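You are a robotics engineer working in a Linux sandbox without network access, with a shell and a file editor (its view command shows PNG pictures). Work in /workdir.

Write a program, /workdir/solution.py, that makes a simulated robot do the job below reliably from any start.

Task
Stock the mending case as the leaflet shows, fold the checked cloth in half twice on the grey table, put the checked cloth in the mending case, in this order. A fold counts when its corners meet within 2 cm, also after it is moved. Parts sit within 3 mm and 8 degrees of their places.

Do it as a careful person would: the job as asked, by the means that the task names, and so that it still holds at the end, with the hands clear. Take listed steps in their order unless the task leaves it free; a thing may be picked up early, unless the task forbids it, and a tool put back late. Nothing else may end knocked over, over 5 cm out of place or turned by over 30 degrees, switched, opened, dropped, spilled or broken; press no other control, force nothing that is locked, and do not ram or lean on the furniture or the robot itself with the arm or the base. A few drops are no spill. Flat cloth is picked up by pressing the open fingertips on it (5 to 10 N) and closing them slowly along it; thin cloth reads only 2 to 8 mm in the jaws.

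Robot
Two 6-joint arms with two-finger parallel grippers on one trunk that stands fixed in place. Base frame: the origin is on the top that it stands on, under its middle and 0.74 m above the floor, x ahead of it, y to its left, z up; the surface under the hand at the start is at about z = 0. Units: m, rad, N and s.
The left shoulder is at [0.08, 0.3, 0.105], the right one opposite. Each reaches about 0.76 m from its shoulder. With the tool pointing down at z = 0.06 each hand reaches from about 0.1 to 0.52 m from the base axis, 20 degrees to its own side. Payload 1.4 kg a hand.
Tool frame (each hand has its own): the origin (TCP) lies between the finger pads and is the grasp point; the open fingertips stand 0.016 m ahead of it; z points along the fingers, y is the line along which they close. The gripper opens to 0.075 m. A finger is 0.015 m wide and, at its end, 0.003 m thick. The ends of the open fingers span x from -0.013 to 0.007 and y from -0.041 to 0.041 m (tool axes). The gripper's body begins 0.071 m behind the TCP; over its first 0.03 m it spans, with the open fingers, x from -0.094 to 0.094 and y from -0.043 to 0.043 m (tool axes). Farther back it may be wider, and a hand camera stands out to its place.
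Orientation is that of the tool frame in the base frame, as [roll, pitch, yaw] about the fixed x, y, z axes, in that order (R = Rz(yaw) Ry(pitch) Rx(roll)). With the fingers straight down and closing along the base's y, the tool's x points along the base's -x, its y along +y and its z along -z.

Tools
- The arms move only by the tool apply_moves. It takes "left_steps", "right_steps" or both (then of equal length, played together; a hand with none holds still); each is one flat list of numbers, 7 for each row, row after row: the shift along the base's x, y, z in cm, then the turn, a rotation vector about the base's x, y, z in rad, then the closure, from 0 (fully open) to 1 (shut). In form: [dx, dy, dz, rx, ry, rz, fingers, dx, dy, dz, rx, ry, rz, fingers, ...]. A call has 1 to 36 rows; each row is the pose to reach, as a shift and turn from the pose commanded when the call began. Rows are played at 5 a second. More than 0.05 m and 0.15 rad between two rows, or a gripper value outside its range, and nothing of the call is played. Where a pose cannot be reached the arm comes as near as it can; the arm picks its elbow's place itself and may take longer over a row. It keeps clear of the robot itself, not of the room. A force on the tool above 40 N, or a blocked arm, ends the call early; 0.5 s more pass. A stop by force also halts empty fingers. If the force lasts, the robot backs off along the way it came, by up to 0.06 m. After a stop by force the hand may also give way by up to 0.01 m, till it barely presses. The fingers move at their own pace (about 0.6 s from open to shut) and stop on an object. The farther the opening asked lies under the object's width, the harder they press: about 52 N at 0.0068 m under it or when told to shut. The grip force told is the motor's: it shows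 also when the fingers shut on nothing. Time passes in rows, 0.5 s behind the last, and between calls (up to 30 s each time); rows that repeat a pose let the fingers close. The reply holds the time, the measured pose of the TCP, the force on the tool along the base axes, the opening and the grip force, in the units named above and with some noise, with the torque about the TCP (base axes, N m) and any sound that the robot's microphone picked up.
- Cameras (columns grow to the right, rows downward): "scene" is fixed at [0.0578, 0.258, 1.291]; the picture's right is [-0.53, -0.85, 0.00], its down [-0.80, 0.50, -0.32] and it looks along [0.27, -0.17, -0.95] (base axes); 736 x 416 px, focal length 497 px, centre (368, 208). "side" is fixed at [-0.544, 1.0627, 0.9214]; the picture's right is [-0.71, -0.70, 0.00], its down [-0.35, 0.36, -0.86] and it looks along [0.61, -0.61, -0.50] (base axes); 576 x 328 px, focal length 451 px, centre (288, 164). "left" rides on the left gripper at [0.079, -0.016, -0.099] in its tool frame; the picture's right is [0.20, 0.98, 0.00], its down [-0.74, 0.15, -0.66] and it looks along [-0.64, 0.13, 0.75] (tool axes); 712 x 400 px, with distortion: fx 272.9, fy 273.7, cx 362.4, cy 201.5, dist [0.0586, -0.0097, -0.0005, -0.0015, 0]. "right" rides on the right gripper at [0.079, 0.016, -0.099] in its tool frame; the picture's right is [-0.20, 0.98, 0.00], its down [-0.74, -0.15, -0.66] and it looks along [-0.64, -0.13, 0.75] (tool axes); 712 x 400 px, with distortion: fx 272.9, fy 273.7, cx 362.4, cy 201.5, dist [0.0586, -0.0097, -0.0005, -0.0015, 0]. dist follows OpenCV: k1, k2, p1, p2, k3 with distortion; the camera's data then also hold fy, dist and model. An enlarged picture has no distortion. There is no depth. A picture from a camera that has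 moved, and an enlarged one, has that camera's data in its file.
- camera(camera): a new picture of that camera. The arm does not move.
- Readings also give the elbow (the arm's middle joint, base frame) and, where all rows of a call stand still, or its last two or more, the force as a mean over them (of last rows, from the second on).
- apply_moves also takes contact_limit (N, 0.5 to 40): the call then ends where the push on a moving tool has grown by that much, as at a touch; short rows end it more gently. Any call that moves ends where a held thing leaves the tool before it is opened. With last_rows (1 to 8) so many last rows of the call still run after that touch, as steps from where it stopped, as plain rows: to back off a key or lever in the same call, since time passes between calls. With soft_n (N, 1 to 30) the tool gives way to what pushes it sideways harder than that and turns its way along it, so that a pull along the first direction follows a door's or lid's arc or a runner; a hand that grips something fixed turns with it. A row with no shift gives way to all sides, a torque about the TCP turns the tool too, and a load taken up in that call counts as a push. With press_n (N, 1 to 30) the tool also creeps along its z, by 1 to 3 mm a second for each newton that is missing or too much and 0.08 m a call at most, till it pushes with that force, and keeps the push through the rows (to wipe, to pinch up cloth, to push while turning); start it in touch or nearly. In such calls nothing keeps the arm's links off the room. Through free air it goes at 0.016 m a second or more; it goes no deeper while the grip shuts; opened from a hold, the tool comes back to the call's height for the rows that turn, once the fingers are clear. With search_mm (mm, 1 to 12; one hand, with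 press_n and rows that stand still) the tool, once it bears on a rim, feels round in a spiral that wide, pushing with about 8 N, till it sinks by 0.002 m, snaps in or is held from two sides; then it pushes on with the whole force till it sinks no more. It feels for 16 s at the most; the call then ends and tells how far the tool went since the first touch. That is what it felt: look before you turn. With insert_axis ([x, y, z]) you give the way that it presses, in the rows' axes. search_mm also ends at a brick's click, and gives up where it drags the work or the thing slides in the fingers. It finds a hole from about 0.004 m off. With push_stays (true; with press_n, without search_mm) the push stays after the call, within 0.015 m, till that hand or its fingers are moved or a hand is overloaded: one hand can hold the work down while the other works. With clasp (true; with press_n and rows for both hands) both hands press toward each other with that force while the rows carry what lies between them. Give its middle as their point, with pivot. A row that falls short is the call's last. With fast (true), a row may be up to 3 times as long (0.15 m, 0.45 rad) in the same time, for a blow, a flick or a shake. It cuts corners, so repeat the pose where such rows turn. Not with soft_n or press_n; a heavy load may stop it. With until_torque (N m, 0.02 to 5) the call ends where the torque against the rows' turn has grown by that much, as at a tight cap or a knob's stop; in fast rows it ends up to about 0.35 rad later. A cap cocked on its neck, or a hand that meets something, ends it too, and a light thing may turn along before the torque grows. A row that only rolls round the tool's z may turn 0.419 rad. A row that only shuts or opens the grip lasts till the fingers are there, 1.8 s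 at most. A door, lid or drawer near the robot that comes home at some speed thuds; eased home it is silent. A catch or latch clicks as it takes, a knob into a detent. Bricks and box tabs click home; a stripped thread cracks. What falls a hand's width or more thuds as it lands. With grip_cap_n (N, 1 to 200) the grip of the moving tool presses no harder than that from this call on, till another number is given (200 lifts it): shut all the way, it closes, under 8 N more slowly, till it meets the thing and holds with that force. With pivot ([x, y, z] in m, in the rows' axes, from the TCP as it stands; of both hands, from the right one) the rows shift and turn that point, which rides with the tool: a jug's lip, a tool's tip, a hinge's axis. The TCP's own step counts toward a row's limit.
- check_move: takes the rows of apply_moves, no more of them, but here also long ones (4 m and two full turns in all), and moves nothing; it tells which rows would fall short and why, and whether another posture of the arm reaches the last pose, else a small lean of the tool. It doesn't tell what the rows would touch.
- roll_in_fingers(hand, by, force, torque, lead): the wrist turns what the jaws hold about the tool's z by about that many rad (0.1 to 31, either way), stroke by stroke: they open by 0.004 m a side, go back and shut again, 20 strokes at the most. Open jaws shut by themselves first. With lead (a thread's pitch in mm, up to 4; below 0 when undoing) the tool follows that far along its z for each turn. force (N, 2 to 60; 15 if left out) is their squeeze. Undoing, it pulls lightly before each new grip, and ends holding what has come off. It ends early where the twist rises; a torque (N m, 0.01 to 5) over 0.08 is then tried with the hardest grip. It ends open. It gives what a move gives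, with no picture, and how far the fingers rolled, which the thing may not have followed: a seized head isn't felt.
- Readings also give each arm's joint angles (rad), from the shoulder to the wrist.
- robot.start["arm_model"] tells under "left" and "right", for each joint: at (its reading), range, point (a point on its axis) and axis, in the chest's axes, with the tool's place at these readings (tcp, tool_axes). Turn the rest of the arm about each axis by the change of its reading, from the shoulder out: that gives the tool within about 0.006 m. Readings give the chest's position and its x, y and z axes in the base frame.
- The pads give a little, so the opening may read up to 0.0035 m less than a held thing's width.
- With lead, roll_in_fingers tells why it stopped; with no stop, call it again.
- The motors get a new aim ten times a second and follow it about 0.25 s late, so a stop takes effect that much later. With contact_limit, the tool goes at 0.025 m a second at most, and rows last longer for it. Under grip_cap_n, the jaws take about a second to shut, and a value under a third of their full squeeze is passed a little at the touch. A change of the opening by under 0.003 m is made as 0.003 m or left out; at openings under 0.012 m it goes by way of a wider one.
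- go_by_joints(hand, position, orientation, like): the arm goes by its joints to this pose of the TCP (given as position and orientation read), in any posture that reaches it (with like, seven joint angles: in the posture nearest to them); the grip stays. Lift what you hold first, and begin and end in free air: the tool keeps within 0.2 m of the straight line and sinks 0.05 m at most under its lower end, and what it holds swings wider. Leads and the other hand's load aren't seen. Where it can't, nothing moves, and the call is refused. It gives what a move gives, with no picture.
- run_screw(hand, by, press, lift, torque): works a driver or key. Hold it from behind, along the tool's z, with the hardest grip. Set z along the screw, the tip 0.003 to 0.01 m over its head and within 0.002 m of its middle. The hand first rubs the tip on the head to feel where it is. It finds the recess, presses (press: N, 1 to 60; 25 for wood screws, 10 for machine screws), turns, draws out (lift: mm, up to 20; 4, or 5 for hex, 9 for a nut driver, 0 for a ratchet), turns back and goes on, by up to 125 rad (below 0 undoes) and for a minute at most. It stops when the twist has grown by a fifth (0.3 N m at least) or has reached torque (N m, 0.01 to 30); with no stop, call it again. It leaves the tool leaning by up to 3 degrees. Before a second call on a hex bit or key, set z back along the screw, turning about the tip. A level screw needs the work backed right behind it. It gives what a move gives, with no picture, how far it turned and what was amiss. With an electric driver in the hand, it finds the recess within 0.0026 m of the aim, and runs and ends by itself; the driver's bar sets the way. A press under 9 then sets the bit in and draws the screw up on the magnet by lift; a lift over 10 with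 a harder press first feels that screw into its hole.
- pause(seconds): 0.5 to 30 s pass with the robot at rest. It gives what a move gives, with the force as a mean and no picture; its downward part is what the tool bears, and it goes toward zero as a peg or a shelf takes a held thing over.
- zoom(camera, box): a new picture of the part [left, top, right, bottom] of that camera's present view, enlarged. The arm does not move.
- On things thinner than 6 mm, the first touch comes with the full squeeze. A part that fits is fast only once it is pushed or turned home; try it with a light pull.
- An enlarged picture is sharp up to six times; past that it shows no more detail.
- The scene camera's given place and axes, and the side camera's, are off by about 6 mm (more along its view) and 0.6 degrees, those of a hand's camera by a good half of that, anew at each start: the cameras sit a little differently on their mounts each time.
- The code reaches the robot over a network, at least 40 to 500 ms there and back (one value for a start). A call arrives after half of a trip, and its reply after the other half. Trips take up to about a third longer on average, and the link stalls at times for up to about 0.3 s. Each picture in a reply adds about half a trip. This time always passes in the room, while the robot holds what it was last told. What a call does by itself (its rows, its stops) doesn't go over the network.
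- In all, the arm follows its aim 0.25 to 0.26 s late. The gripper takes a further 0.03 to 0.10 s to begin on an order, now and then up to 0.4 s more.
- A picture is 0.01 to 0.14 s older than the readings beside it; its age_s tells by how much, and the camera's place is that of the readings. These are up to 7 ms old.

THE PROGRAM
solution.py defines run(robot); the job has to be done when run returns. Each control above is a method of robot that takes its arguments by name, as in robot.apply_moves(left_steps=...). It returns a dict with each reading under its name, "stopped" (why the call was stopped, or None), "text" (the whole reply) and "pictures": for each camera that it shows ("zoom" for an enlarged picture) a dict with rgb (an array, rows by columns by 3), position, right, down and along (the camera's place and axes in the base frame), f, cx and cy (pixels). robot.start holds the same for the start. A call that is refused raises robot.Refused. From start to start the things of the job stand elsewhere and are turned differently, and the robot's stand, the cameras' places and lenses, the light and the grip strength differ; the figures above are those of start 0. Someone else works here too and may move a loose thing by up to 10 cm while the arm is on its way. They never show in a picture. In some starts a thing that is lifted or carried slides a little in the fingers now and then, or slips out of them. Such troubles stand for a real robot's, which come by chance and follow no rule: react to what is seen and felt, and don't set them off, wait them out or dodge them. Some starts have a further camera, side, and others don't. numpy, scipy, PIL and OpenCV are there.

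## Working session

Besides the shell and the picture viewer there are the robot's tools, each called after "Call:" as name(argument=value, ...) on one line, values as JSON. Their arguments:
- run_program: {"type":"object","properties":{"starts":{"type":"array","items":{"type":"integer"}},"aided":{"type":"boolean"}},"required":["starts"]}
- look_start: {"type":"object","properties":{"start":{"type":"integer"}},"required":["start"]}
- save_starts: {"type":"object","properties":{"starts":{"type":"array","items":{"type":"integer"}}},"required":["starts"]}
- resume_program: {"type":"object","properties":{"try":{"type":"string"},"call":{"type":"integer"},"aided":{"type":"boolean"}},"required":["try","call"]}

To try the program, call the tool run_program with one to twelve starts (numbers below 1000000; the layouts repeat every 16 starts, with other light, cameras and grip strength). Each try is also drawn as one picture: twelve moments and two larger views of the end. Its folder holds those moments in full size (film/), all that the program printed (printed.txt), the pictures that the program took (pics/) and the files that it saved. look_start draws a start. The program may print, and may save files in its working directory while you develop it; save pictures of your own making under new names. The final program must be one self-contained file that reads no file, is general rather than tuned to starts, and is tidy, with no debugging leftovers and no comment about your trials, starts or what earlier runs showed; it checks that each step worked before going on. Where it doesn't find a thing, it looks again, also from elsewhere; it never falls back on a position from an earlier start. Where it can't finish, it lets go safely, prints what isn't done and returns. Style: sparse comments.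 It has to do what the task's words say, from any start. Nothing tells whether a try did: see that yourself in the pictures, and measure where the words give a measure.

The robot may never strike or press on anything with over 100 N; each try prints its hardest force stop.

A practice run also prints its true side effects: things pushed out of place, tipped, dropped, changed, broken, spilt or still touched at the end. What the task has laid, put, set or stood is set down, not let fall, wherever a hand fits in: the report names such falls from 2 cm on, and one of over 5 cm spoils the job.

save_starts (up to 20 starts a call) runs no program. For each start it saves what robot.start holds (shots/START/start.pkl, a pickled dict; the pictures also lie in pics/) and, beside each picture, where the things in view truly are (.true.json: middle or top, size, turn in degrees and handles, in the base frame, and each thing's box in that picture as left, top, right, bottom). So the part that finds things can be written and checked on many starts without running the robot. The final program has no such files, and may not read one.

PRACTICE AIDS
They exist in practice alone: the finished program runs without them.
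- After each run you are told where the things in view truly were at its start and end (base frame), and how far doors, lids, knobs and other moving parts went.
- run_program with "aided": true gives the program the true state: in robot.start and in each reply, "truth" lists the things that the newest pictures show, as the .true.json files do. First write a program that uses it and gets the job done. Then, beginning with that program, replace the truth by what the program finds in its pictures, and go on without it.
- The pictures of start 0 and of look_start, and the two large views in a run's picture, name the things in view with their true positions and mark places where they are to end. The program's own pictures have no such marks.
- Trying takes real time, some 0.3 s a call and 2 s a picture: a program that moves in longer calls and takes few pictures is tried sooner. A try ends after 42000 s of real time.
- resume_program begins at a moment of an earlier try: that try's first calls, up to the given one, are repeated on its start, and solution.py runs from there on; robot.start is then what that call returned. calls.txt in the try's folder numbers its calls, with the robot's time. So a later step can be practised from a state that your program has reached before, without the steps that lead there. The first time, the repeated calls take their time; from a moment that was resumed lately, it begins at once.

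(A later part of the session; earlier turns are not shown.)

View /workdir/v/b.png

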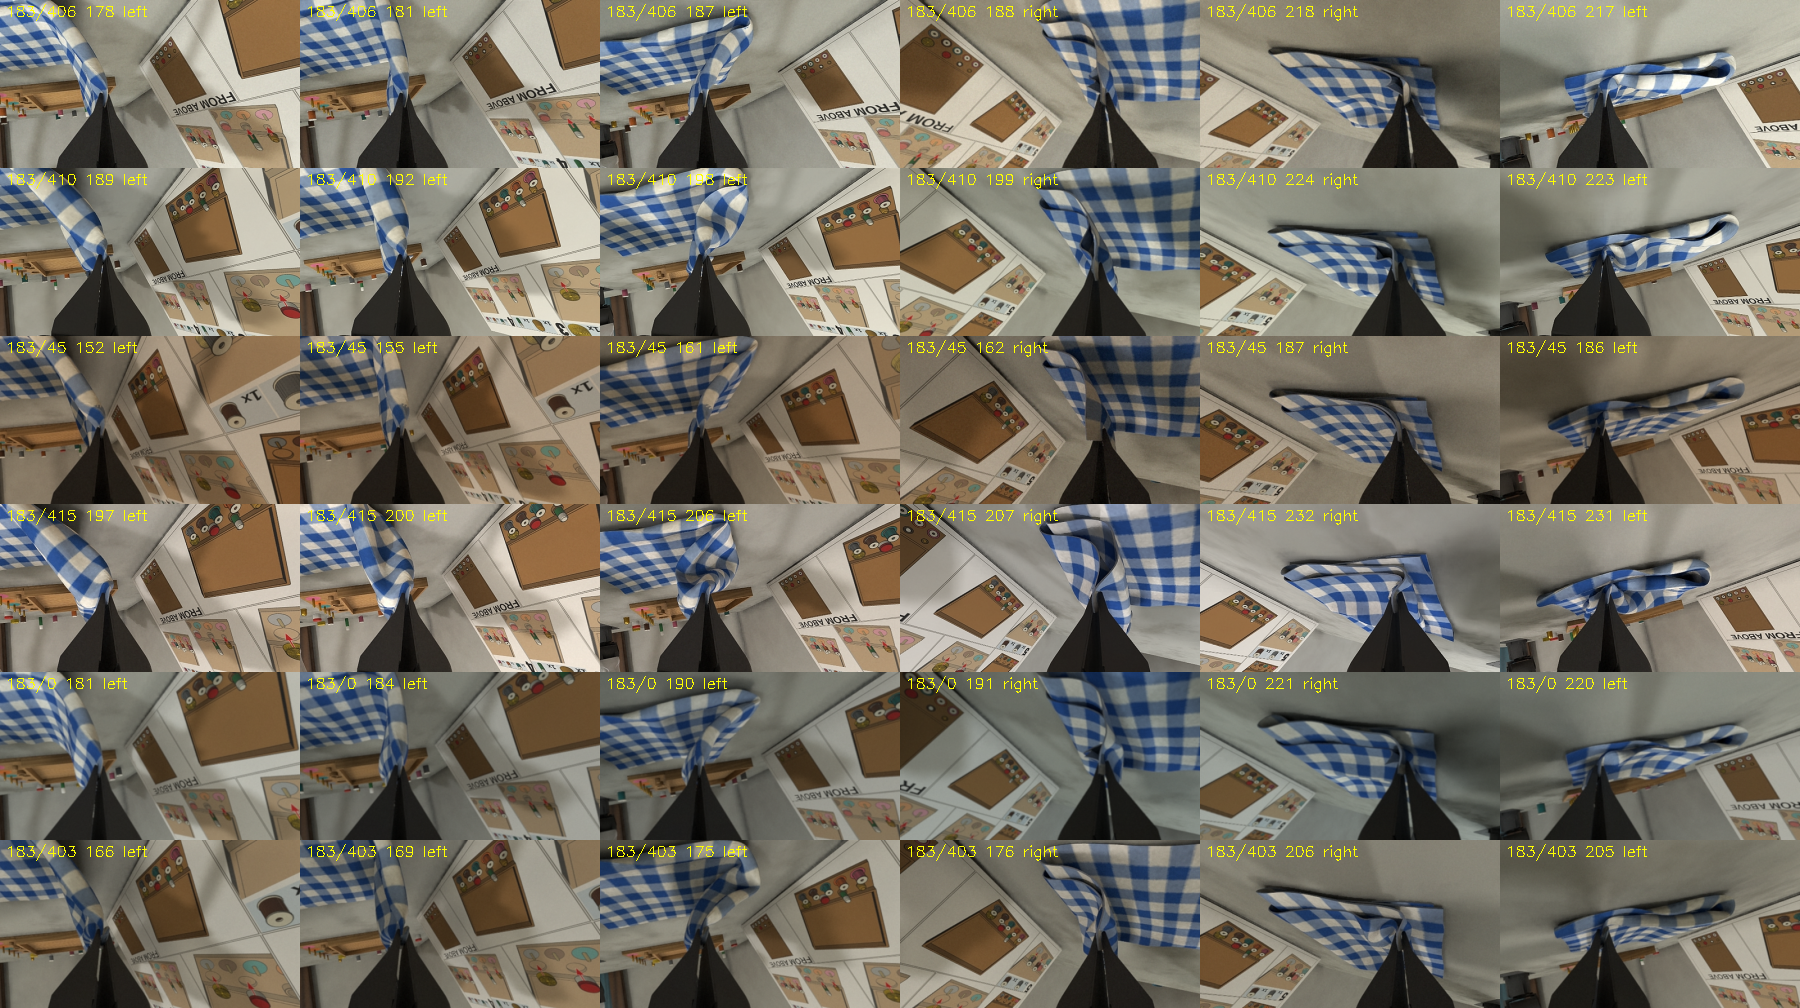

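View /workdir/v/a.png

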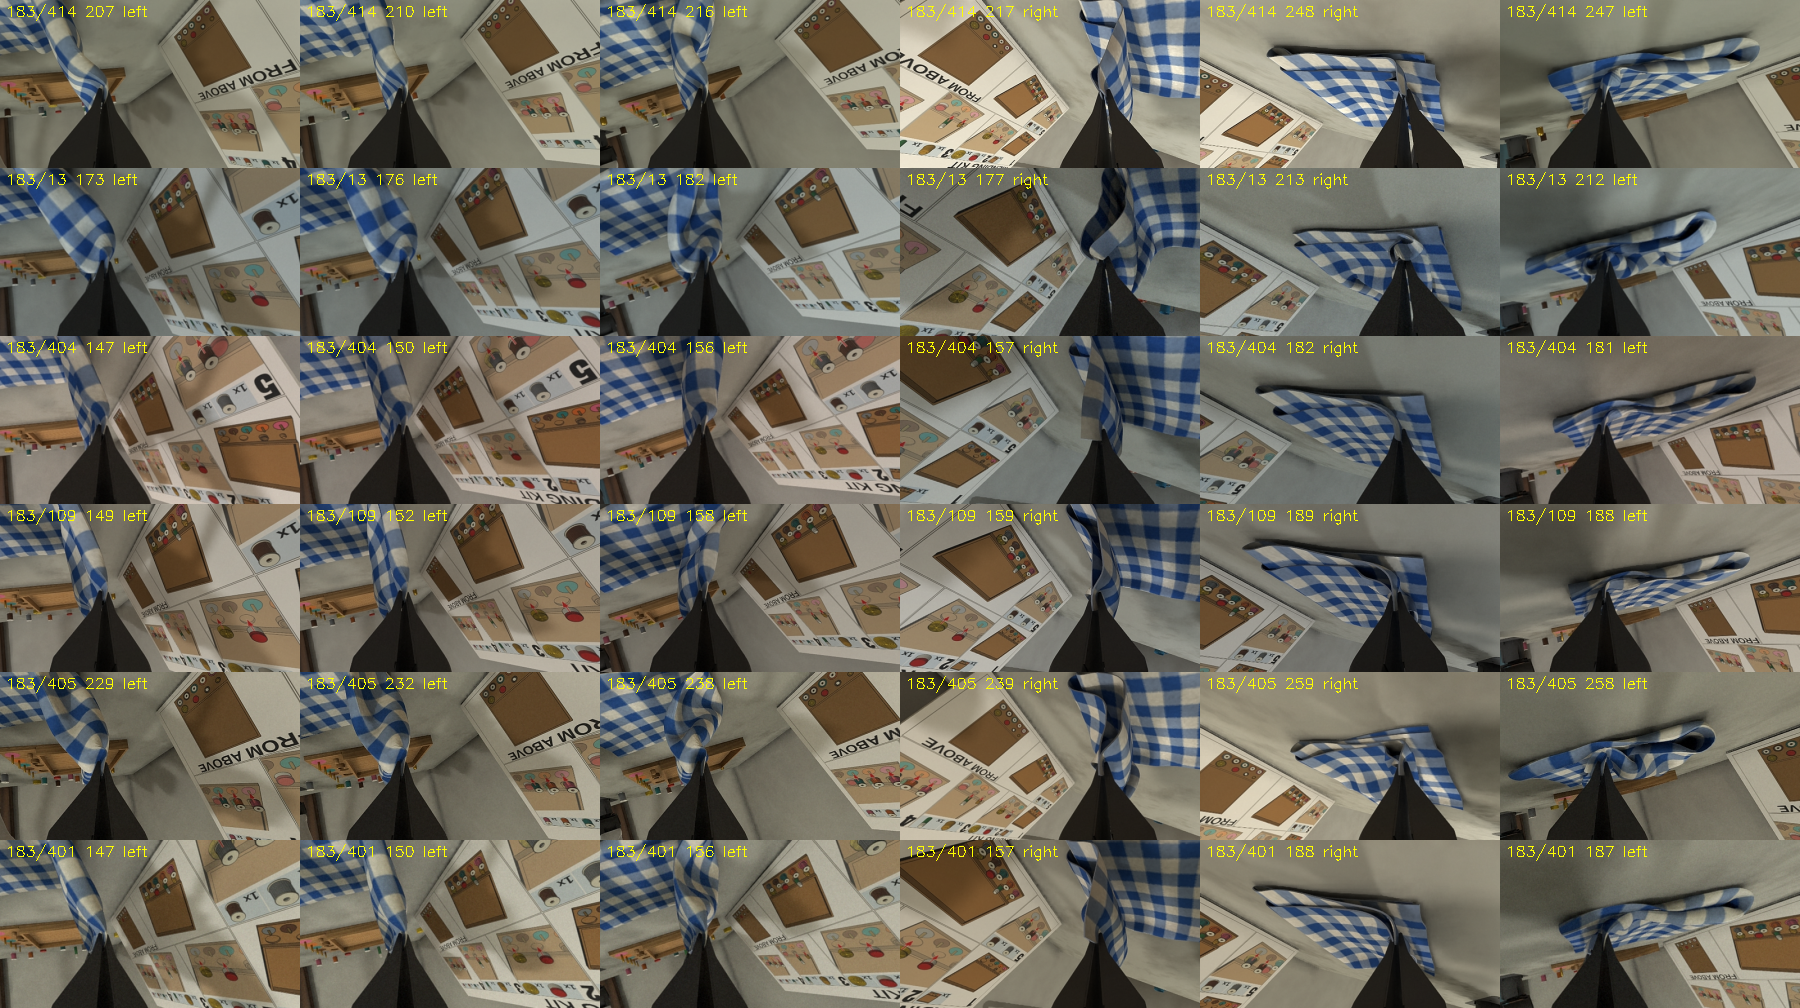

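```bash
cd /workdir; cat f18.py; cat devlib.py | head -80; cat vw.py
```

```text
"""f18.py REGEX: stage table for fold 2"""
import sys,os,re,numpy as np,pickle
M=lambda d:np.linalg.norm(d[:,None]-d[None],axis=-1).max()
def last(t):
    m=re.findall(r'@\S+ 3:(\S+) 2:(\S+) 1:(\S+) \| max (\d+)',re.findall(r'cloth .*max.*',t)[-1])
    if not m: return None
    d=np.array([[0,0,0]]+[[float(x) for x in w.split(',')] for w in m[-1][:3]]); return d-d[2:].mean(0)
def load(rx):
  out=[]
  for r in sorted(os.listdir('runs')):
    if not re.match(rx,r) or not os.path.exists(f'runs/{r}/log.txt'): continue
    t=open(f'runs/{r}/log.txt').read()
    if 'STATE fold2' not in t or 'STATE ready2' not in t: continue
    s=t[t.rindex('STATE ready2'):t.index('STATE fold2')]
    N={}
    for tag,a,b in re.findall(r'now (\w+) (.*) \| (.*)',s):
        N.setdefault(tag,[]).append(np.array([[float(x) for x in w.split(',')] for w in (a+' '+b).split()]))
    if 'down' not in N or len(N['open'])<3: continue
    out.append(dict(name=r.replace('_start','/'),N=N,gap=re.findall(r'GAP (\S+) (\S+)',s),fold=last(s),end=last(t) if 'overhang' in t else None,text=s,all=t))
  return out
if __name__=='__main__':
  f=lambda v:','.join('%d'%round(x) for x in v)
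  rows=[]
  for d in load(sys.argv[1]):
    N=d['N']; p=N['pressed'][-1]; dn=N['down'][-1]; mid=lambda a:a[1:3].mean(0); o=N['open'][-3:]; e=d['end']
    rows.append((M(d['fold']),f"{d['name']:8s} 3-0:{f((p[3]-p[0])[:2]):7s} c0-t:{f((p[0]-p[5])[:2]):7s} g{d['gap'][-1][1]} n{len(d['gap'])} h0:{f(dn[0]-dn[5]):10s} h3:{f(dn[3]-dn[5]):10s} L:{f(dn[5]-mid(dn)):9s} l{dn[4][0]-dn[5][0]:3.0f} o:{f(o[0][0]-mid(o[0])):11s}{f(o[0][3]-mid(o[0])):11s} F:{f(d['fold'][0]):10s} {f(d['fold'][1]):10s} M{M(d['fold']):.0f} "+(f"{M(e):.0f}" if e is not None else '')))
  for _,r in sorted(rows): print(r)
import glob,pickle,json,sys,time
from mont import mont
def dev(*a,level=1,**k):
    if level<=VERB: print(*[np.round(x,4) if isinstance(x,(np.ndarray,float,np.floating)) else x for x in a])
VERB=1
for f in sorted(glob.glob('/workdir/src/[0-9]*.py')): exec(compile(open(f).read(),f,'exec'))
np.set_printoptions(precision=4,suppress=True,linewidth=200)
def picframe(p): return pose(p['position'],Rotation.from_matrix(np.array([p['right'],p['down'],p['along']]).T).as_matrix())
def shot(i,name='scene'):
    p=pickle.load(open(f'/workdir/shots/{i}/start.pkl','rb'))['pictures'][name]; rgb=p['rgb']
    if 'dist' in p:
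        K=np.array([[p['f'],0,p['cx']-.5],[0,p['fy'],p['cy']-.5],[0,0,1]]); K2=K.copy(); K2[1,1]=p['f']; rgb=cv2.undistort(rgb,K,p['dist'],None,K2)
    return View(rgb,p['f'],(p['cx'],p['cy']),picframe(p),tint(grey_of(rgb))-TABLE_TINT)
def truth(i):
    T={}
    for j in range(i%16,36,16):
      for f in glob.glob(f'/workdir/shots/{j}/pics/*.true.json'):
        for t in json.load(open(f))['things']: T[(t['name'],tuple(t.get('centre',t.get('top'))))]=t
    return list(T.values())
def bgr(v): return np.ascontiguousarray(v.rgb[...,::-1].astype(np.uint8))
def dots(im,uv,col=(0,255,0),r=0):
    for u,v in uv.reshape(-1,2):
        if 0<=u<im.shape[1]-1 and 0<=v<im.shape[0]-1: cv2.circle(im,(int(round(u)),int(round(v))),r,col,-1)
    return im
def truecase(i):
    tr=[t for t in truth(i) if t['name']=='mending case' and 'top' in t][0]['top']; return pose([tr[0]-.18,tr[1],0])
def trueparts(i):
    T=[t for t in json.load(open(f'/workdir/v/parts.json'))[str(i%16)].items()]
    return {k:np.array(v+[0.]) for k,v in T}
def fingers_in_camera(gap,mount=CAMERA):
    return [apply(inverse(mount),[[x,s*(gap/2+t),z] for x,z in FINGER for t in (0,finger_thickness(z))]) for s in (1,-1)]
def picview(f,cast=None,gap=.075):
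    p=json.load(open(f[:-4]+'.json')); rgb=cv2.imread(f)[...,::-1]
    if 'dist' in p:
        K=np.array([[p['f'],0,p['cx']-.5],[0,p['fy'],p['cy']-.5],[0,0,1]]); K2=K.copy(); K2[1,1]=p['f']; rgb=cv2.undistort(rgb,K,np.array(p['dist']),None,K2)
    return View(rgb,p['f'],(p['cx'],p['cy']),picframe(p),tint(grey_of(rgb))-TABLE_TINT if cast is None else cast,fingers_in_camera(gap) if gap is not None else ())

def runviews(run):
    """views of a run: list of dicts with .view loaded lazily"""
    d=glob.glob(f'/workdir/runs/{run}')[0]; out=[]
    with open(d+'/views.pkl','rb') as f:
        while True:
            try: out.append(pickle.load(f))
            except EOFError: break
    fs=sorted(glob.glob(d+'/pics/*_zoom.png'),key=lambda f:int(f.split('/')[-1].split('_')[0]))
    if len(fs)!=len(out): print('pictures',len(fs),'views',len(out))
    for m,f in zip(out[::-1],fs[::-1]): m['file']=f
    return out
def load(m): return View(cv2.imread(m['file'])[...,::-1],m['focal'],m['centre'],m['frame'],m['cast'],m['screens'])
def state(f):
    import io
    class U(pickle.Unpickler):
        def persistent_load(self, name): return globals()[name]
    return U(open('/workdir/runs/'+f,'rb')).load()
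def keep(*a): pass
def note_call(*a): pass
def shot_rig(i):
    start=pickle.load(open(f'/workdir/shots/{i}/start.pkl','rb'))
    class R:
        class Refused(Exception): pass
        def camera(s,camera): return dict(pictures=start['pictures'])
        def zoom(s,camera,box): return dict(pictures=dict(zoom=start['pictures'][camera]))
        def check_move(s,**k): return dict(text='')
    r=R(); r.start=start; return Rig(r)
_T={}
def layout(i):
    if i%16 not in _T:
        t=truth(i); g=lambda n,k:np.array([x for x in t if x['name']==n and k in x][0][k])
        lf=[x for x in t if 'leaflet' in x['name']][0]
        _T[i%16]=g('grey table','top'),g('mending case','top')-[.18,0,.005],np.array(lf.get('centre',lf.get('middle')))
    return _T[i%16]
SHOTS=sorted(int(f.split('/')[-1]) for f in glob.glob('/workdir/shots/*'))
"""vw.py "who:camera:k ..." RUN ... -> v/a.png ; k-th view (after ready2) with that caller and camera"""
import sys,re
from devlib import *
rows=[]; spec=[s.split(':') for s in sys.argv[1].split()]; W=1800//len(spec); W=min(W,712); H=W*9//16
for run in sys.argv[2:]:
    name=run.replace('/','_start'); V=runviews(name); log=open(f'runs/{name}/log.txt').read()
    n0=int((re.findall(r'(\d+) \d+s +STATE ready2',log) or [0])[-1]); ims=[]
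    for who,cam,k,*box in spec:
        L=[v for v in V if v['n']>=n0 and who in v['who'] and v['camera'][0]==cam]
        if len(L)<=int(k) or not L: ims.append(np.zeros((H,W,3),np.uint8)); continue
        v=L[int(k)]; im=cv2.imread(v['file'])
        if box: x,y,s=map(float,box[0].split(',')); h,w=im.shape[:2]; im=im[int(y*h):int((y+s)*h),int(x*w):int((x+s)*w)]
        im=cv2.resize(im,(W,H),interpolation=cv2.INTER_AREA); cv2.putText(im,f"{run} {v['n']} {v['camera']}",(5,16),0,.5,(0,255,255),1); ims.append(im)
    rows.append(np.hstack(ims))
cv2.imwrite('v/a.png',np.vstack(rows))
```

```bash
cd /workdir && cat t112.py; python3 - <<'E'
import f18,collections
D=f18.load('1[678]')
print(collections.Counter(d['name'][:3] for d in D))
E
sed -n '/STATE ready2/,/STATE fold2/p' runs/183_start415/log.txt | cut -c1-220 | grep -v "^[0-9]* [0-9]*s  *\(zoom\|apply\)" | head -60
```

```text
import f18,re,sys,numpy as np
from scipy.optimize import least_squares
R=[];Y=[];G=[]
for d in f18.load(sys.argv[1]):
    N=d['N']; p=N['pressed'][0]; e=re.findall(r'corner r see_corners 0:(\S+?),(\S+?),',d['text']); w=re.findall(r'NOTE width (\S+)',d['text'])
    if not e or not w or len(d['gap'])>1: continue
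    u=(p[0]-p[1])[:2]; u/=np.linalg.norm(u); Q=np.array([u,[-u[1],u[0]]]); a=Q@(p[0]-p[5])[:2]; e=Q@np.array(e[0],float)
    roll=[float(x) for x in re.findall(r'NOTE roll \S+ (\S+)',d['text'])]
    R.append((*(a-e),p[5][2],p[4][2],*map(float,d['gap'][0]),float(w[0]),sum(roll),*(Q@(p[3]-p[0])[:2]),*(Q@(p[2]-p[1])[:2]))); Y.append((*d['fold'][0],*d['fold'][1])); G.append(d['name'][:3])
R=np.array(R);Y=np.array(Y); np.set_printoptions(precision=2,suppress=True,linewidth=200)
names='exx exy tzr tzl gl gr width roll d03x d03y d12x d12y'.split()
print(len(R)); print(R.mean(0),R.std(0),sep='\n'); print(np.median(Y,0),Y.std(0))
from scipy.stats import spearmanr
C=spearmanr(R,Y)[0][:len(names),len(names):]
for n,c in zip(names,C): print('%6s'%n,c)
Counter({'160': 12, '164': 12, '171': 12, '178': 12, '180': 12, '181': 12, '183': 12, '176': 11, '177': 11, '165': 10, '175': 10, '179': 8, '161': 7, '163': 5, '173': 4, '174': 3})
159 295s  STATE ready2
160 298s  move l 4  [367.1 587.4 167. ] F [0.3, 0.7, 0.1] gap 0.0399 0.0 head pan, tilt: [0.138, 1.066]
162 304s  move l 23  [377.8 264.4  69.7] F [-1.4, 0.2, 0.2] gap 0.0399 0.0 head pan, tilt: [0.138, 1.066]
163 306s  move r 4  [ 350.  -157.1  442.4] F [0.1, 1.1, 1.2] gap 0.0399 0.0 head pan, tilt: [0.138, 1.066]
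165 310s  move r 17  [405.3  -8.8  75.3] F [-0.8, -1.6, 0.3] gap 0.0399 0.1 head pan, tilt: [0.138, 1.066]
166 312s  move l 4  [377.7 264.4  69.5] F [-1.2, 0.3, 0.5] gap 0.037 0.0 head pan, tilt: [0.138, 1.066]
167 314s  move r 4  [403.8  -8.   72.2] F [-1.8, 0.0, 0.5] gap 0.037 0.1 head pan, tilt: [0.138, 1.066]
168 316s  move l 8  [416.8 200.3  55.1] F [-3.0, 1.1, -0.9] gap 0.037 0.1 head pan, tilt: [0.138, 1.066]
168 316s  move r 8  [439.8  63.3  60.6] F [-5.5, -4.2, -0.8] gap 0.037 0.1 head pan, tilt: [0.138, 1.066]
169 316s     view 35 scene see_corners
170 316s     view 36 left see_corners
170 316s  corner l see_corners
171 316s     view 37 right see_corners
171 316s  corner r see_corners 0:3,0,1 3:-8,-2,3
171 316s  NOTE width 160.0
172 322s  move l 13  [410.1 206.8  27.8] F [-1.3, 0.1, -1.1] gap 0.037 0.1 head pan, tilt: [0.138, 1.066]
173 326s  move r 13  [432.4  76.4  28.5] F [-3.6, -2.7, -1.3] gap 0.037 0.2 head pan, tilt: [0.138, 1.066]
173 326s  TIGHT r ['fold', 'make', 'take_up', 'pinch'] 2 [ 0.41 -0.08  0.03] own 209 range 0.47
174 328s  move l 5  [409.  208.7  15.1] F [0.8, -0.4, 12.1] gap 0.037 0.0 head pan, tilt: [0.138, 1.066]
174 328s  move r 5  [430.1  74.4  14.1] F [0.5, 1.6, 14.4] gap 0.0367 0.1 head pan, tilt: [0.138, 1.066]
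175 328s  now pressed 446,54,1 116,20,1 113,22,2 435,54,3 | 409,200,2 428,82,0
176 328s     view 38 left dev_look
177 328s     view 39 right dev_look
177 328s  TIGHT r ['fold', 'make', 'take_up', 'pinch'] 4 [ 0.4  -0.09  0.03] own 205 range 0.45
178 331s  move l 1  [406.3 207.4  14.9] F [4.7, 0.7, 13.7] gap 0.037 0.0 head pan, tilt: [0.138, 1.066]
178 331s  move r 1  [427.3  74.4  14. ] F [6.7, 1.7, 15.3] gap 0.037 0.2 head pan, tilt: [0.138, 1.066]
179 331s  now loaded 446,54,1 116,20,1 113,22,2 435,53,3 | 406,198,2 426,83,0
179 331s  TIGHT r ['make', 'take_up', 'pinch', 'squeeze'] 4 [ 0.4  -0.09  0.03] own 203 range 0.44
180 336s     move l 17 {'grip_cap_n': 200} [393.4 206.2  15.4] F [3.3, 0.8, 14.6] gap 0.0063 17.1 head pan, tilt: [0.138, 1.066]
180 336s     move r 17 {'grip_cap_n': 200} [416.5  75.   14.2] F [4.9, 2.4, 14.8] gap 0.0036 17.7 head pan, tilt: [0.138, 1.066]
181 336s  now shut 421,75,13 122,21,1 118,24,2 424,62,26 | 393,197,2 414,83,1
182 336s     view 40 left dev_look
183 336s     view 41 right dev_look
183 336s  TIGHT r ['make', 'take_up', 'pinch', 'carry'] 10 [ 0.39 -0.08  0.03] own 208 range 0.48
184 342s  move l 17  [393.5 203.9  22.6] F [-0.5, -0.6, -1.3] gap 0.0025 51.2 head pan, tilt: [0.138, 1.066]
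184 342s  move r 17  [418.   75.5  23.1] F [-1.5, -0.3, -0.8] gap 0.0027 13.8 head pan, tilt: [0.138, 1.066]
184 342s  GAP 2.5 2.7
185 344s  move l 5  [391.7 203.2  49. ] F [3.1, 0.1, 0.5] gap 0.0025 51.3 head pan, tilt: [0.138, 1.066]
185 344s  move r 5  [410.2  74.6  46.1] F [2.5, 3.1, 0.1] gap 0.0027 13.5 head pan, tilt: [0.138, 1.066]
186 344s     view 42 right missed
186 344s  NOTE behind 0.0
187 344s  now checked 412,74,41 122,21,1 118,24,2 414,61,54 | 392,194,36 409,83,33
188 347s  move l 5  [388.4 203.1  89.1] F [0.6, 0.1, -0.9] gap 0.0025 51.5 head pan, tilt: [0.138, 1.066]
188 347s  move r 5  [410.6  75.8  92.9] F [-2.6, -2.0, -2.1] gap 0.0027 14.1 head pan, tilt: [0.138, 1.066]
189 347s  now lift 412,75,88 131,24,1 129,26,3 414,62,101 | 389,194,76 410,84,79
190 347s     view 43 left dev_look
191 347s     view 44 right dev_look
192 352s  move l 13  [445.7 239.  176. ] F [0.2, -1.9, -2.1] gap 0.0025 51.7 head pan, tilt: [0.138, 1.066]
192 352s  move r 13  [445.  105.1 174.7] F [3.8, 4.4, 1.5] gap 0.0027 13.5 head pan, tilt: [0.138, 1.066]
193 352s  now high 447,104,170 259,58,1 262,61,3 444,92,181 | 448,229,164 449,114,162
194 352s     view 45 left dev_look
195 352s     view 46 right dev_look
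196 356s  move l 6  [459.1 239.5 124.8] F [3.7, -0.3, 0.9] gap 0.0025 50.5 head pan, tilt: [0.138, 1.066]
196 356s  move r 6  [458.4 106.3 128.9] F [-0.6, -0.1, -0.3] gap 0.0027 13.7 head pan, tilt: [0.138, 1.066]
197 356s     view 47 left dev_look
198 356s     view 48 right dev_look
199 359s  move l 4  [424.6 238.9 124.1] F [2.7, -1.4, 1.3] gap 0.0025 50.9 head pan, tilt: [0.138, 1.066]
199 359s  move r 4  [426.3 107.3 121.2] F [3.4, 3.8, 1.3] gap 0.0027 13.3 head pan, tilt: [0.138, 1.066]
200 359s     view 49 left dev_look
201 359s     view 50 right dev_look
```

```bash
cd /workdir && cat > t117.py <<'E'
"""dataset of last pull looks -> v/pull.pkl"""
from devlib import *
import f18,re
out=[]
for d in f18.load('16[45]|17[135-9]|18'):
    name=d['name'].replace('/','_start')
    try: V=runviews(name)
    except Exception as e: print(name,e); continue
    n0=int(re.findall(r'(\d+) \d+s +STATE ready2',d['all'])[-1]); nd=int(re.findall(r'(\d+) \d+s +now down',d['text'])[-1])
    L=[v for v in V if n0<=v['n']<nd and v['camera']=='right' and 'see_corners' in v['who']]
    S=[v for v in V if n0<=v['n']<nd and v['camera']=='scene' and 'see_corners' in v['who']]
    if 'pull' not in d['N'] or 'file' not in L[-1]: print(name,'skip'); continue
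    roll=[float(x) for x in re.findall(r'NOTE roll \S+ (\S+)',d['text'])]
    st={c:[v for v in V if v['n']>=nd and v['camera']==c and 'dev_step' in v['who']][:1] for c in ('left','right')}
    out.append(dict(name=d['name'],view=L[-1],views=L,scene=S[-1],N=d['N'],fold=d['fold'],end=d['end'],gap=[float(x) for x in d['gap'][-1]],n=len(d['gap']),roll=roll,step=st))
pickle.dump(out,open('v/pull.pkl','wb')); print(len(out)); print({k:type(v) for k,v in out[-1]['view'].items()})
E
python3 t117.py; grep -n "def dev_now" -A14 src/dev_hooks.py | cut -c1-220; grep -n "class View" -A62 src/2_vision.py
```

```text
126
{'n': <class 'int'>, 'camera': <class 'str'>, 'focal': <class 'float'>, 'centre': <class 'numpy.ndarray'>, 'frame': <class 'numpy.ndarray'>, 'cast': <class 'numpy.ndarray'>, 'screens': <class 'list'>, 'truth': <class 'list'>, 'who': <class 'list'>, 'case': <class 'numpy.ndarray'>, 'table': <class 'numpy.ndarray'>, 'leaflet': <class 'numpy.ndarray'>, 'tool': <class 'numpy.ndarray'>, 'mount': <class 'numpy.ndarray'>, 'gap': <class 'float'>, 'read': <class 'numpy.ndarray'>, 'held': <class 'NoneType'>, 'parts': <class 'list'>, 'file': <class 'str'>}
74:def dev_now(rig, tag):
75-    if T.get('now'): rig.call('camera', camera='scene'); C = true_corners(rig); dev('now', tag, *[f'{x[0]:.0f},{x[1]:.0f},{x[2]:.0f}' for x in C * 1000], '|', *[f'{x[0]:.0f},{x[1]:.0f},{x[2]:.0f}' for a in rig.arms fo
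76-def dev_room(arm, tools):
77-    if not T.get('room'): return
78-    j = backward(arm.root, np.array(tools)); hand = np.vstack([finger_balls(arm.gap), HAND_BALLS * arm.mirror]); sets = (*LINK_BALLS, hand)
79-    pts = np.concatenate([apply(f, b[:, :3]) for f, b in zip(links(arm.root, j), sets)], 1)
80-    d = arm.room.distance(pts) - np.vstack(sets)[:, 3]; own = self_clearance(arm.side, j, hand).min(); m = np.minimum(j - LOWER, UPPER - j).min()
81-    if d.min() < .012 or own < .012 or m < .02: dev('TIGHT', arm.side[0], [f.name for f in traceback.extract_stack()[-6:-2]], round(d.min() * 1000), pts.reshape(-1, 3)[d.argmin()].round(2), 'own', round(own * 1000), '
82-def virtual_parts(rig):
83-    rig.room.parts = [Part(n, apply(rig.room.case, [*SEATS[n][:2], SEATS[n][3]])) for n in ORDER]
84-def dev_look(arms):
85-    if T.get('look'): [arm.look() for arm in arms]
86-def dev_drop(st):
87-    arm = st.arm; name = arm.held.name
88-    if name not in T.get('drop', {}): return
52:class View:
53-    """A picture without distortion, and where it was taken from."""
54-
55-    def __init__(self, rgb, focal, centre, frame, cast, screens=()):
56-        self.rgb, self.focal, self.centre = rgb.astype(np.float32), focal, np.array(centre)
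57-        self.frame, self.cast, self.screens = frame, cast, screens
58-        self.size = np.array(rgb.shape[1::-1])
59-        self.soft = blur(self.rgb, .8)
60-        self.level = grey_of(self.rgb).mean()
61-        self.maps, self.hidden_below = {}, -np.inf
62-        hidden = np.zeros(rgb.shape[:2], np.uint8)
63-        for corners in screens:
64-            hull = cv2.convexHull(self.project(corners, np.eye(4)).round().astype(np.int32))
65-            cv2.fillConvexPoly(hidden, hull, 1)
66-        self.free = 1 - cv2.dilate(hidden, np.ones((5, 5))).astype(np.float32)
67-        self.free[:3] = self.free[-3:] = self.free[:, :3] = self.free[:, -3:] = 0
68-
69-    @property
70-    def eye(self):
71-        return place(self.frame)
72-
73-    def project(self, points, frame=None):
74-        frame = self.frame if frame is None else frame
75-        local = (points - place(frame)) @ frame[:3, :3]
76-        return self.centre - .5 + self.focal * local[..., :2] / np.maximum(local[..., 2:], .005)
77-
78-    def ground(self, pixels, height):
79-        slopes = (pixels + .5 - self.centre) / self.focal
80-        rays = slopes @ self.frame[:3, :2].T + self.frame[:3, 2]
81-        return self.eye + rays * (height - self.eye[2]) / np.minimum(rays[..., 2:], -1e-3)
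82-
83-    def shows(self, pixels):
84-        return lookup(self.free, pixels) > .5
85-
86-    def scale(self, points):
87-        """Pixels per metre."""
88-        return self.focal / np.maximum((points - self.eye) @ self.frame[:3, 2], .03)
89-
90-    def reduced(self, factor):
91-        if factor > .8:
92-            return self
93-        rgb = cv2.resize(self.rgb, None, fx=factor, fy=factor, interpolation=cv2.INTER_AREA)
94-        return View(rgb, self.focal * factor, self.centre * factor, self.frame, self.cast, self.screens)
95-
96-    @cached_property
97-    def tints(self):
98-        return np.moveaxis(tint(self.soft) - self.cast, 2, 0).astype(np.float32)
99-
100-    @cached_property
101-    def blueness(self):
102-        red, blue = self.tints
103-        return np.clip((blue - red - .06) / .1, 0, 1) * (blue > .03) * (self.soft.mean(2) > .15 * self.level)
104-
105-    def colour(self, name):
106-        if name not in self.maps:
107-            red, blue, red_room, blue_room, dark, bright = COLOURS[name]
108-            light = np.log(self.soft.mean(2) / self.level + .01)
109-            off = (((self.tints[0] - red) / red_room) ** 2 + ((self.tints[1] - blue) / blue_room) ** 2
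110-                   + ((light - np.clip(light, np.log(dark), np.log(bright))) / .25) ** 2)
111-            self.maps[name] = (1 / (1 + off ** 3)).astype(np.float32)
112-        return self.maps[name]
113-
114-    @cached_property
```

```bash
cd /workdir && cat > t118.py <<'E'
"""features at the last pull look vs final offsets"""
from devlib import *
from scipy.stats import spearmanr
P=pickle.load(open('v/pull.pkl','rb')); R=[];Yv=[];keepers=[]
for d in P:
    v=load(d['view']); tp=tip(d['view']['tool']); N=d['N']; pl=N['pull'][-1]; dn=N['down'][-1]
    true=flat(pl[1:3].mean(0)/1000)
    c=find_corner([v],true,X,Y,.03)
    if c is None: print(d['name'],'nocorner'); continue
    xs=np.arange(0,.22,.001); ys=np.arange(-.03,.05,.001)
    ev=cloth_evidence([v],c+grid(xs,ys,[.003]),.08).reshape(len(xs),-1)>0
    cnt=ev.sum(1); B=xs[np.nonzero(cnt>=5)[0].max()]
    d['c']=c; d['B']=B
    R.append((B*1000,(tp-c)[0]*1000,*d['gap'],sum(d['roll']),(c-true)[0]*1000,dn[5][0]-dn[1:3,0].mean(),dn[0][0]-dn[5][0],dn[3][0]-dn[5][0],dn[4][0]-dn[5][0],pl[5][0]-pl[1:3,0].mean()))
    f=d['fold']; Yv.append((f[0][0],f[1][0],(f[0][0]+f[1][0])/2,f[0][1],f[1][1])); keepers.append(d)
R=np.array(R);Yv=np.array(Yv); np.set_printoptions(precision=2)
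names='B Lseen gl gr tow cerr L h0 h3 left Lpull'.split()
print(len(R),np.median(R,0),R.std(0),np.median(Yv,0),Yv.std(0),sep='\n')
for n,c in zip(names,spearmanr(R,Yv)[0][:len(names),len(names):]): print('%6s'%n,c)
pickle.dump((keepers,R,Yv,names),open('v/pull2.pkl','wb'))
E
python3 t118.py
```

```text
126
[176.    20.76   2.7    2.7    2.16  -2.51  18.    -1.    -4.    -5.    18.  ]
[16.04  2.    0.66  0.4   7.28  1.93  3.22  4.64  5.06  3.71  2.61]
[ 0.25 -5.5  -2.5   1.5  -1.  ]
[8.37 8.31 7.27 6.14 4.39]
     B [ 0.13  0.15  0.17 -0.19 -0.01]
 Lseen [0.3  0.24 0.31 0.07 0.18]
    gl [-0.13 -0.19 -0.2  -0.    0.08]
    gr [-0.39 -0.17 -0.36  0.32  0.02]
   tow [-0.31 -0.19 -0.31 -0.06 -0.14]
  cerr [ 0.25  0.18  0.26 -0.09 -0.01]
     L [0.18 0.07 0.17 0.04 0.1 ]
    h0 [-0.04 -0.06 -0.06 -0.02 -0.16]
    h3 [-0.03 -0.06 -0.09  0.01  0.1 ]
  left [0.23 0.08 0.2  0.07 0.23]
 Lpull [ 0.37  0.3   0.39 -0.    0.12]
```

```bash
cd /workdir && cat > t119.py <<'E'
from devlib import *
K,R,Yv,names=pickle.load(open('v/pull2.pkl','rb'))
o=np.argsort(Yv[:,2]-R[:,6]*0)
print(np.sort(R[:,0]).round())
pick=list(o[:18])+list(o[55:67])+list(o[-12:])
ims=[]
for i in pick:
    d=K[i]; v=load(d['view']); c=d['c']
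    xs=np.arange(.21,-.03,-.0008); ys=np.arange(-.045,.065,.0008)
    pts=(c+grid(xs,ys,[.003])).reshape(len(xs),len(ys),3).transpose(1,0,2)
    uv=v.project(pts).astype(np.float32); im=cv2.remap(bgr(v),uv[...,0],uv[...,1],cv2.INTER_LINEAR)
    for x in (0,.166): u=int((.21-x)/.0008); cv2.line(im,(u,0),(u,im.shape[0]),(0,255,0),1)
    cv2.putText(im,f"{d['name']} c0 {Yv[i,0]:.0f} c3 {Yv[i,1]:.0f} g{R[i,3]} t{R[i,4]:.0f}",(3,12),0,.42,(0,255,255),1); ims.append(im)
cv2.imwrite('v/a.png',np.vstack([np.hstack(ims[i:i+6]) for i in range(0,len(ims),6)]))
E
python3 t119.py
```

```text
[103. 125. 133. 134. 135. 137. 138. 139. 142. 143. 143. 145. 149. 154. 155. 157. 157. 159. 159. 160. 161. 161. 161. 162. 162. 162. 163. 163. 164. 164. 165. 166. 166. 167. 168. 168. 168. 168. 169.
 169. 170. 170. 171. 171. 172. 173. 173. 173. 173. 173. 173. 173. 174. 174. 175. 175. 175. 175. 176. 176. 176. 176. 176. 176. 176. 176. 177. 177. 177. 177. 177. 177. 178. 178. 178. 178. 178. 179.
 179. 179. 179. 180. 180. 180. 181. 181. 181. 182. 182. 182. 183. 183. 184. 184. 184. 184. 184. 184. 185. 185. 185. 185. 186. 186. 186. 187. 188. 188. 189. 189. 189. 189. 190. 190. 190. 190. 190.
 191. 191. 192. 193. 193. 193. 193. 193. 194.]
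```

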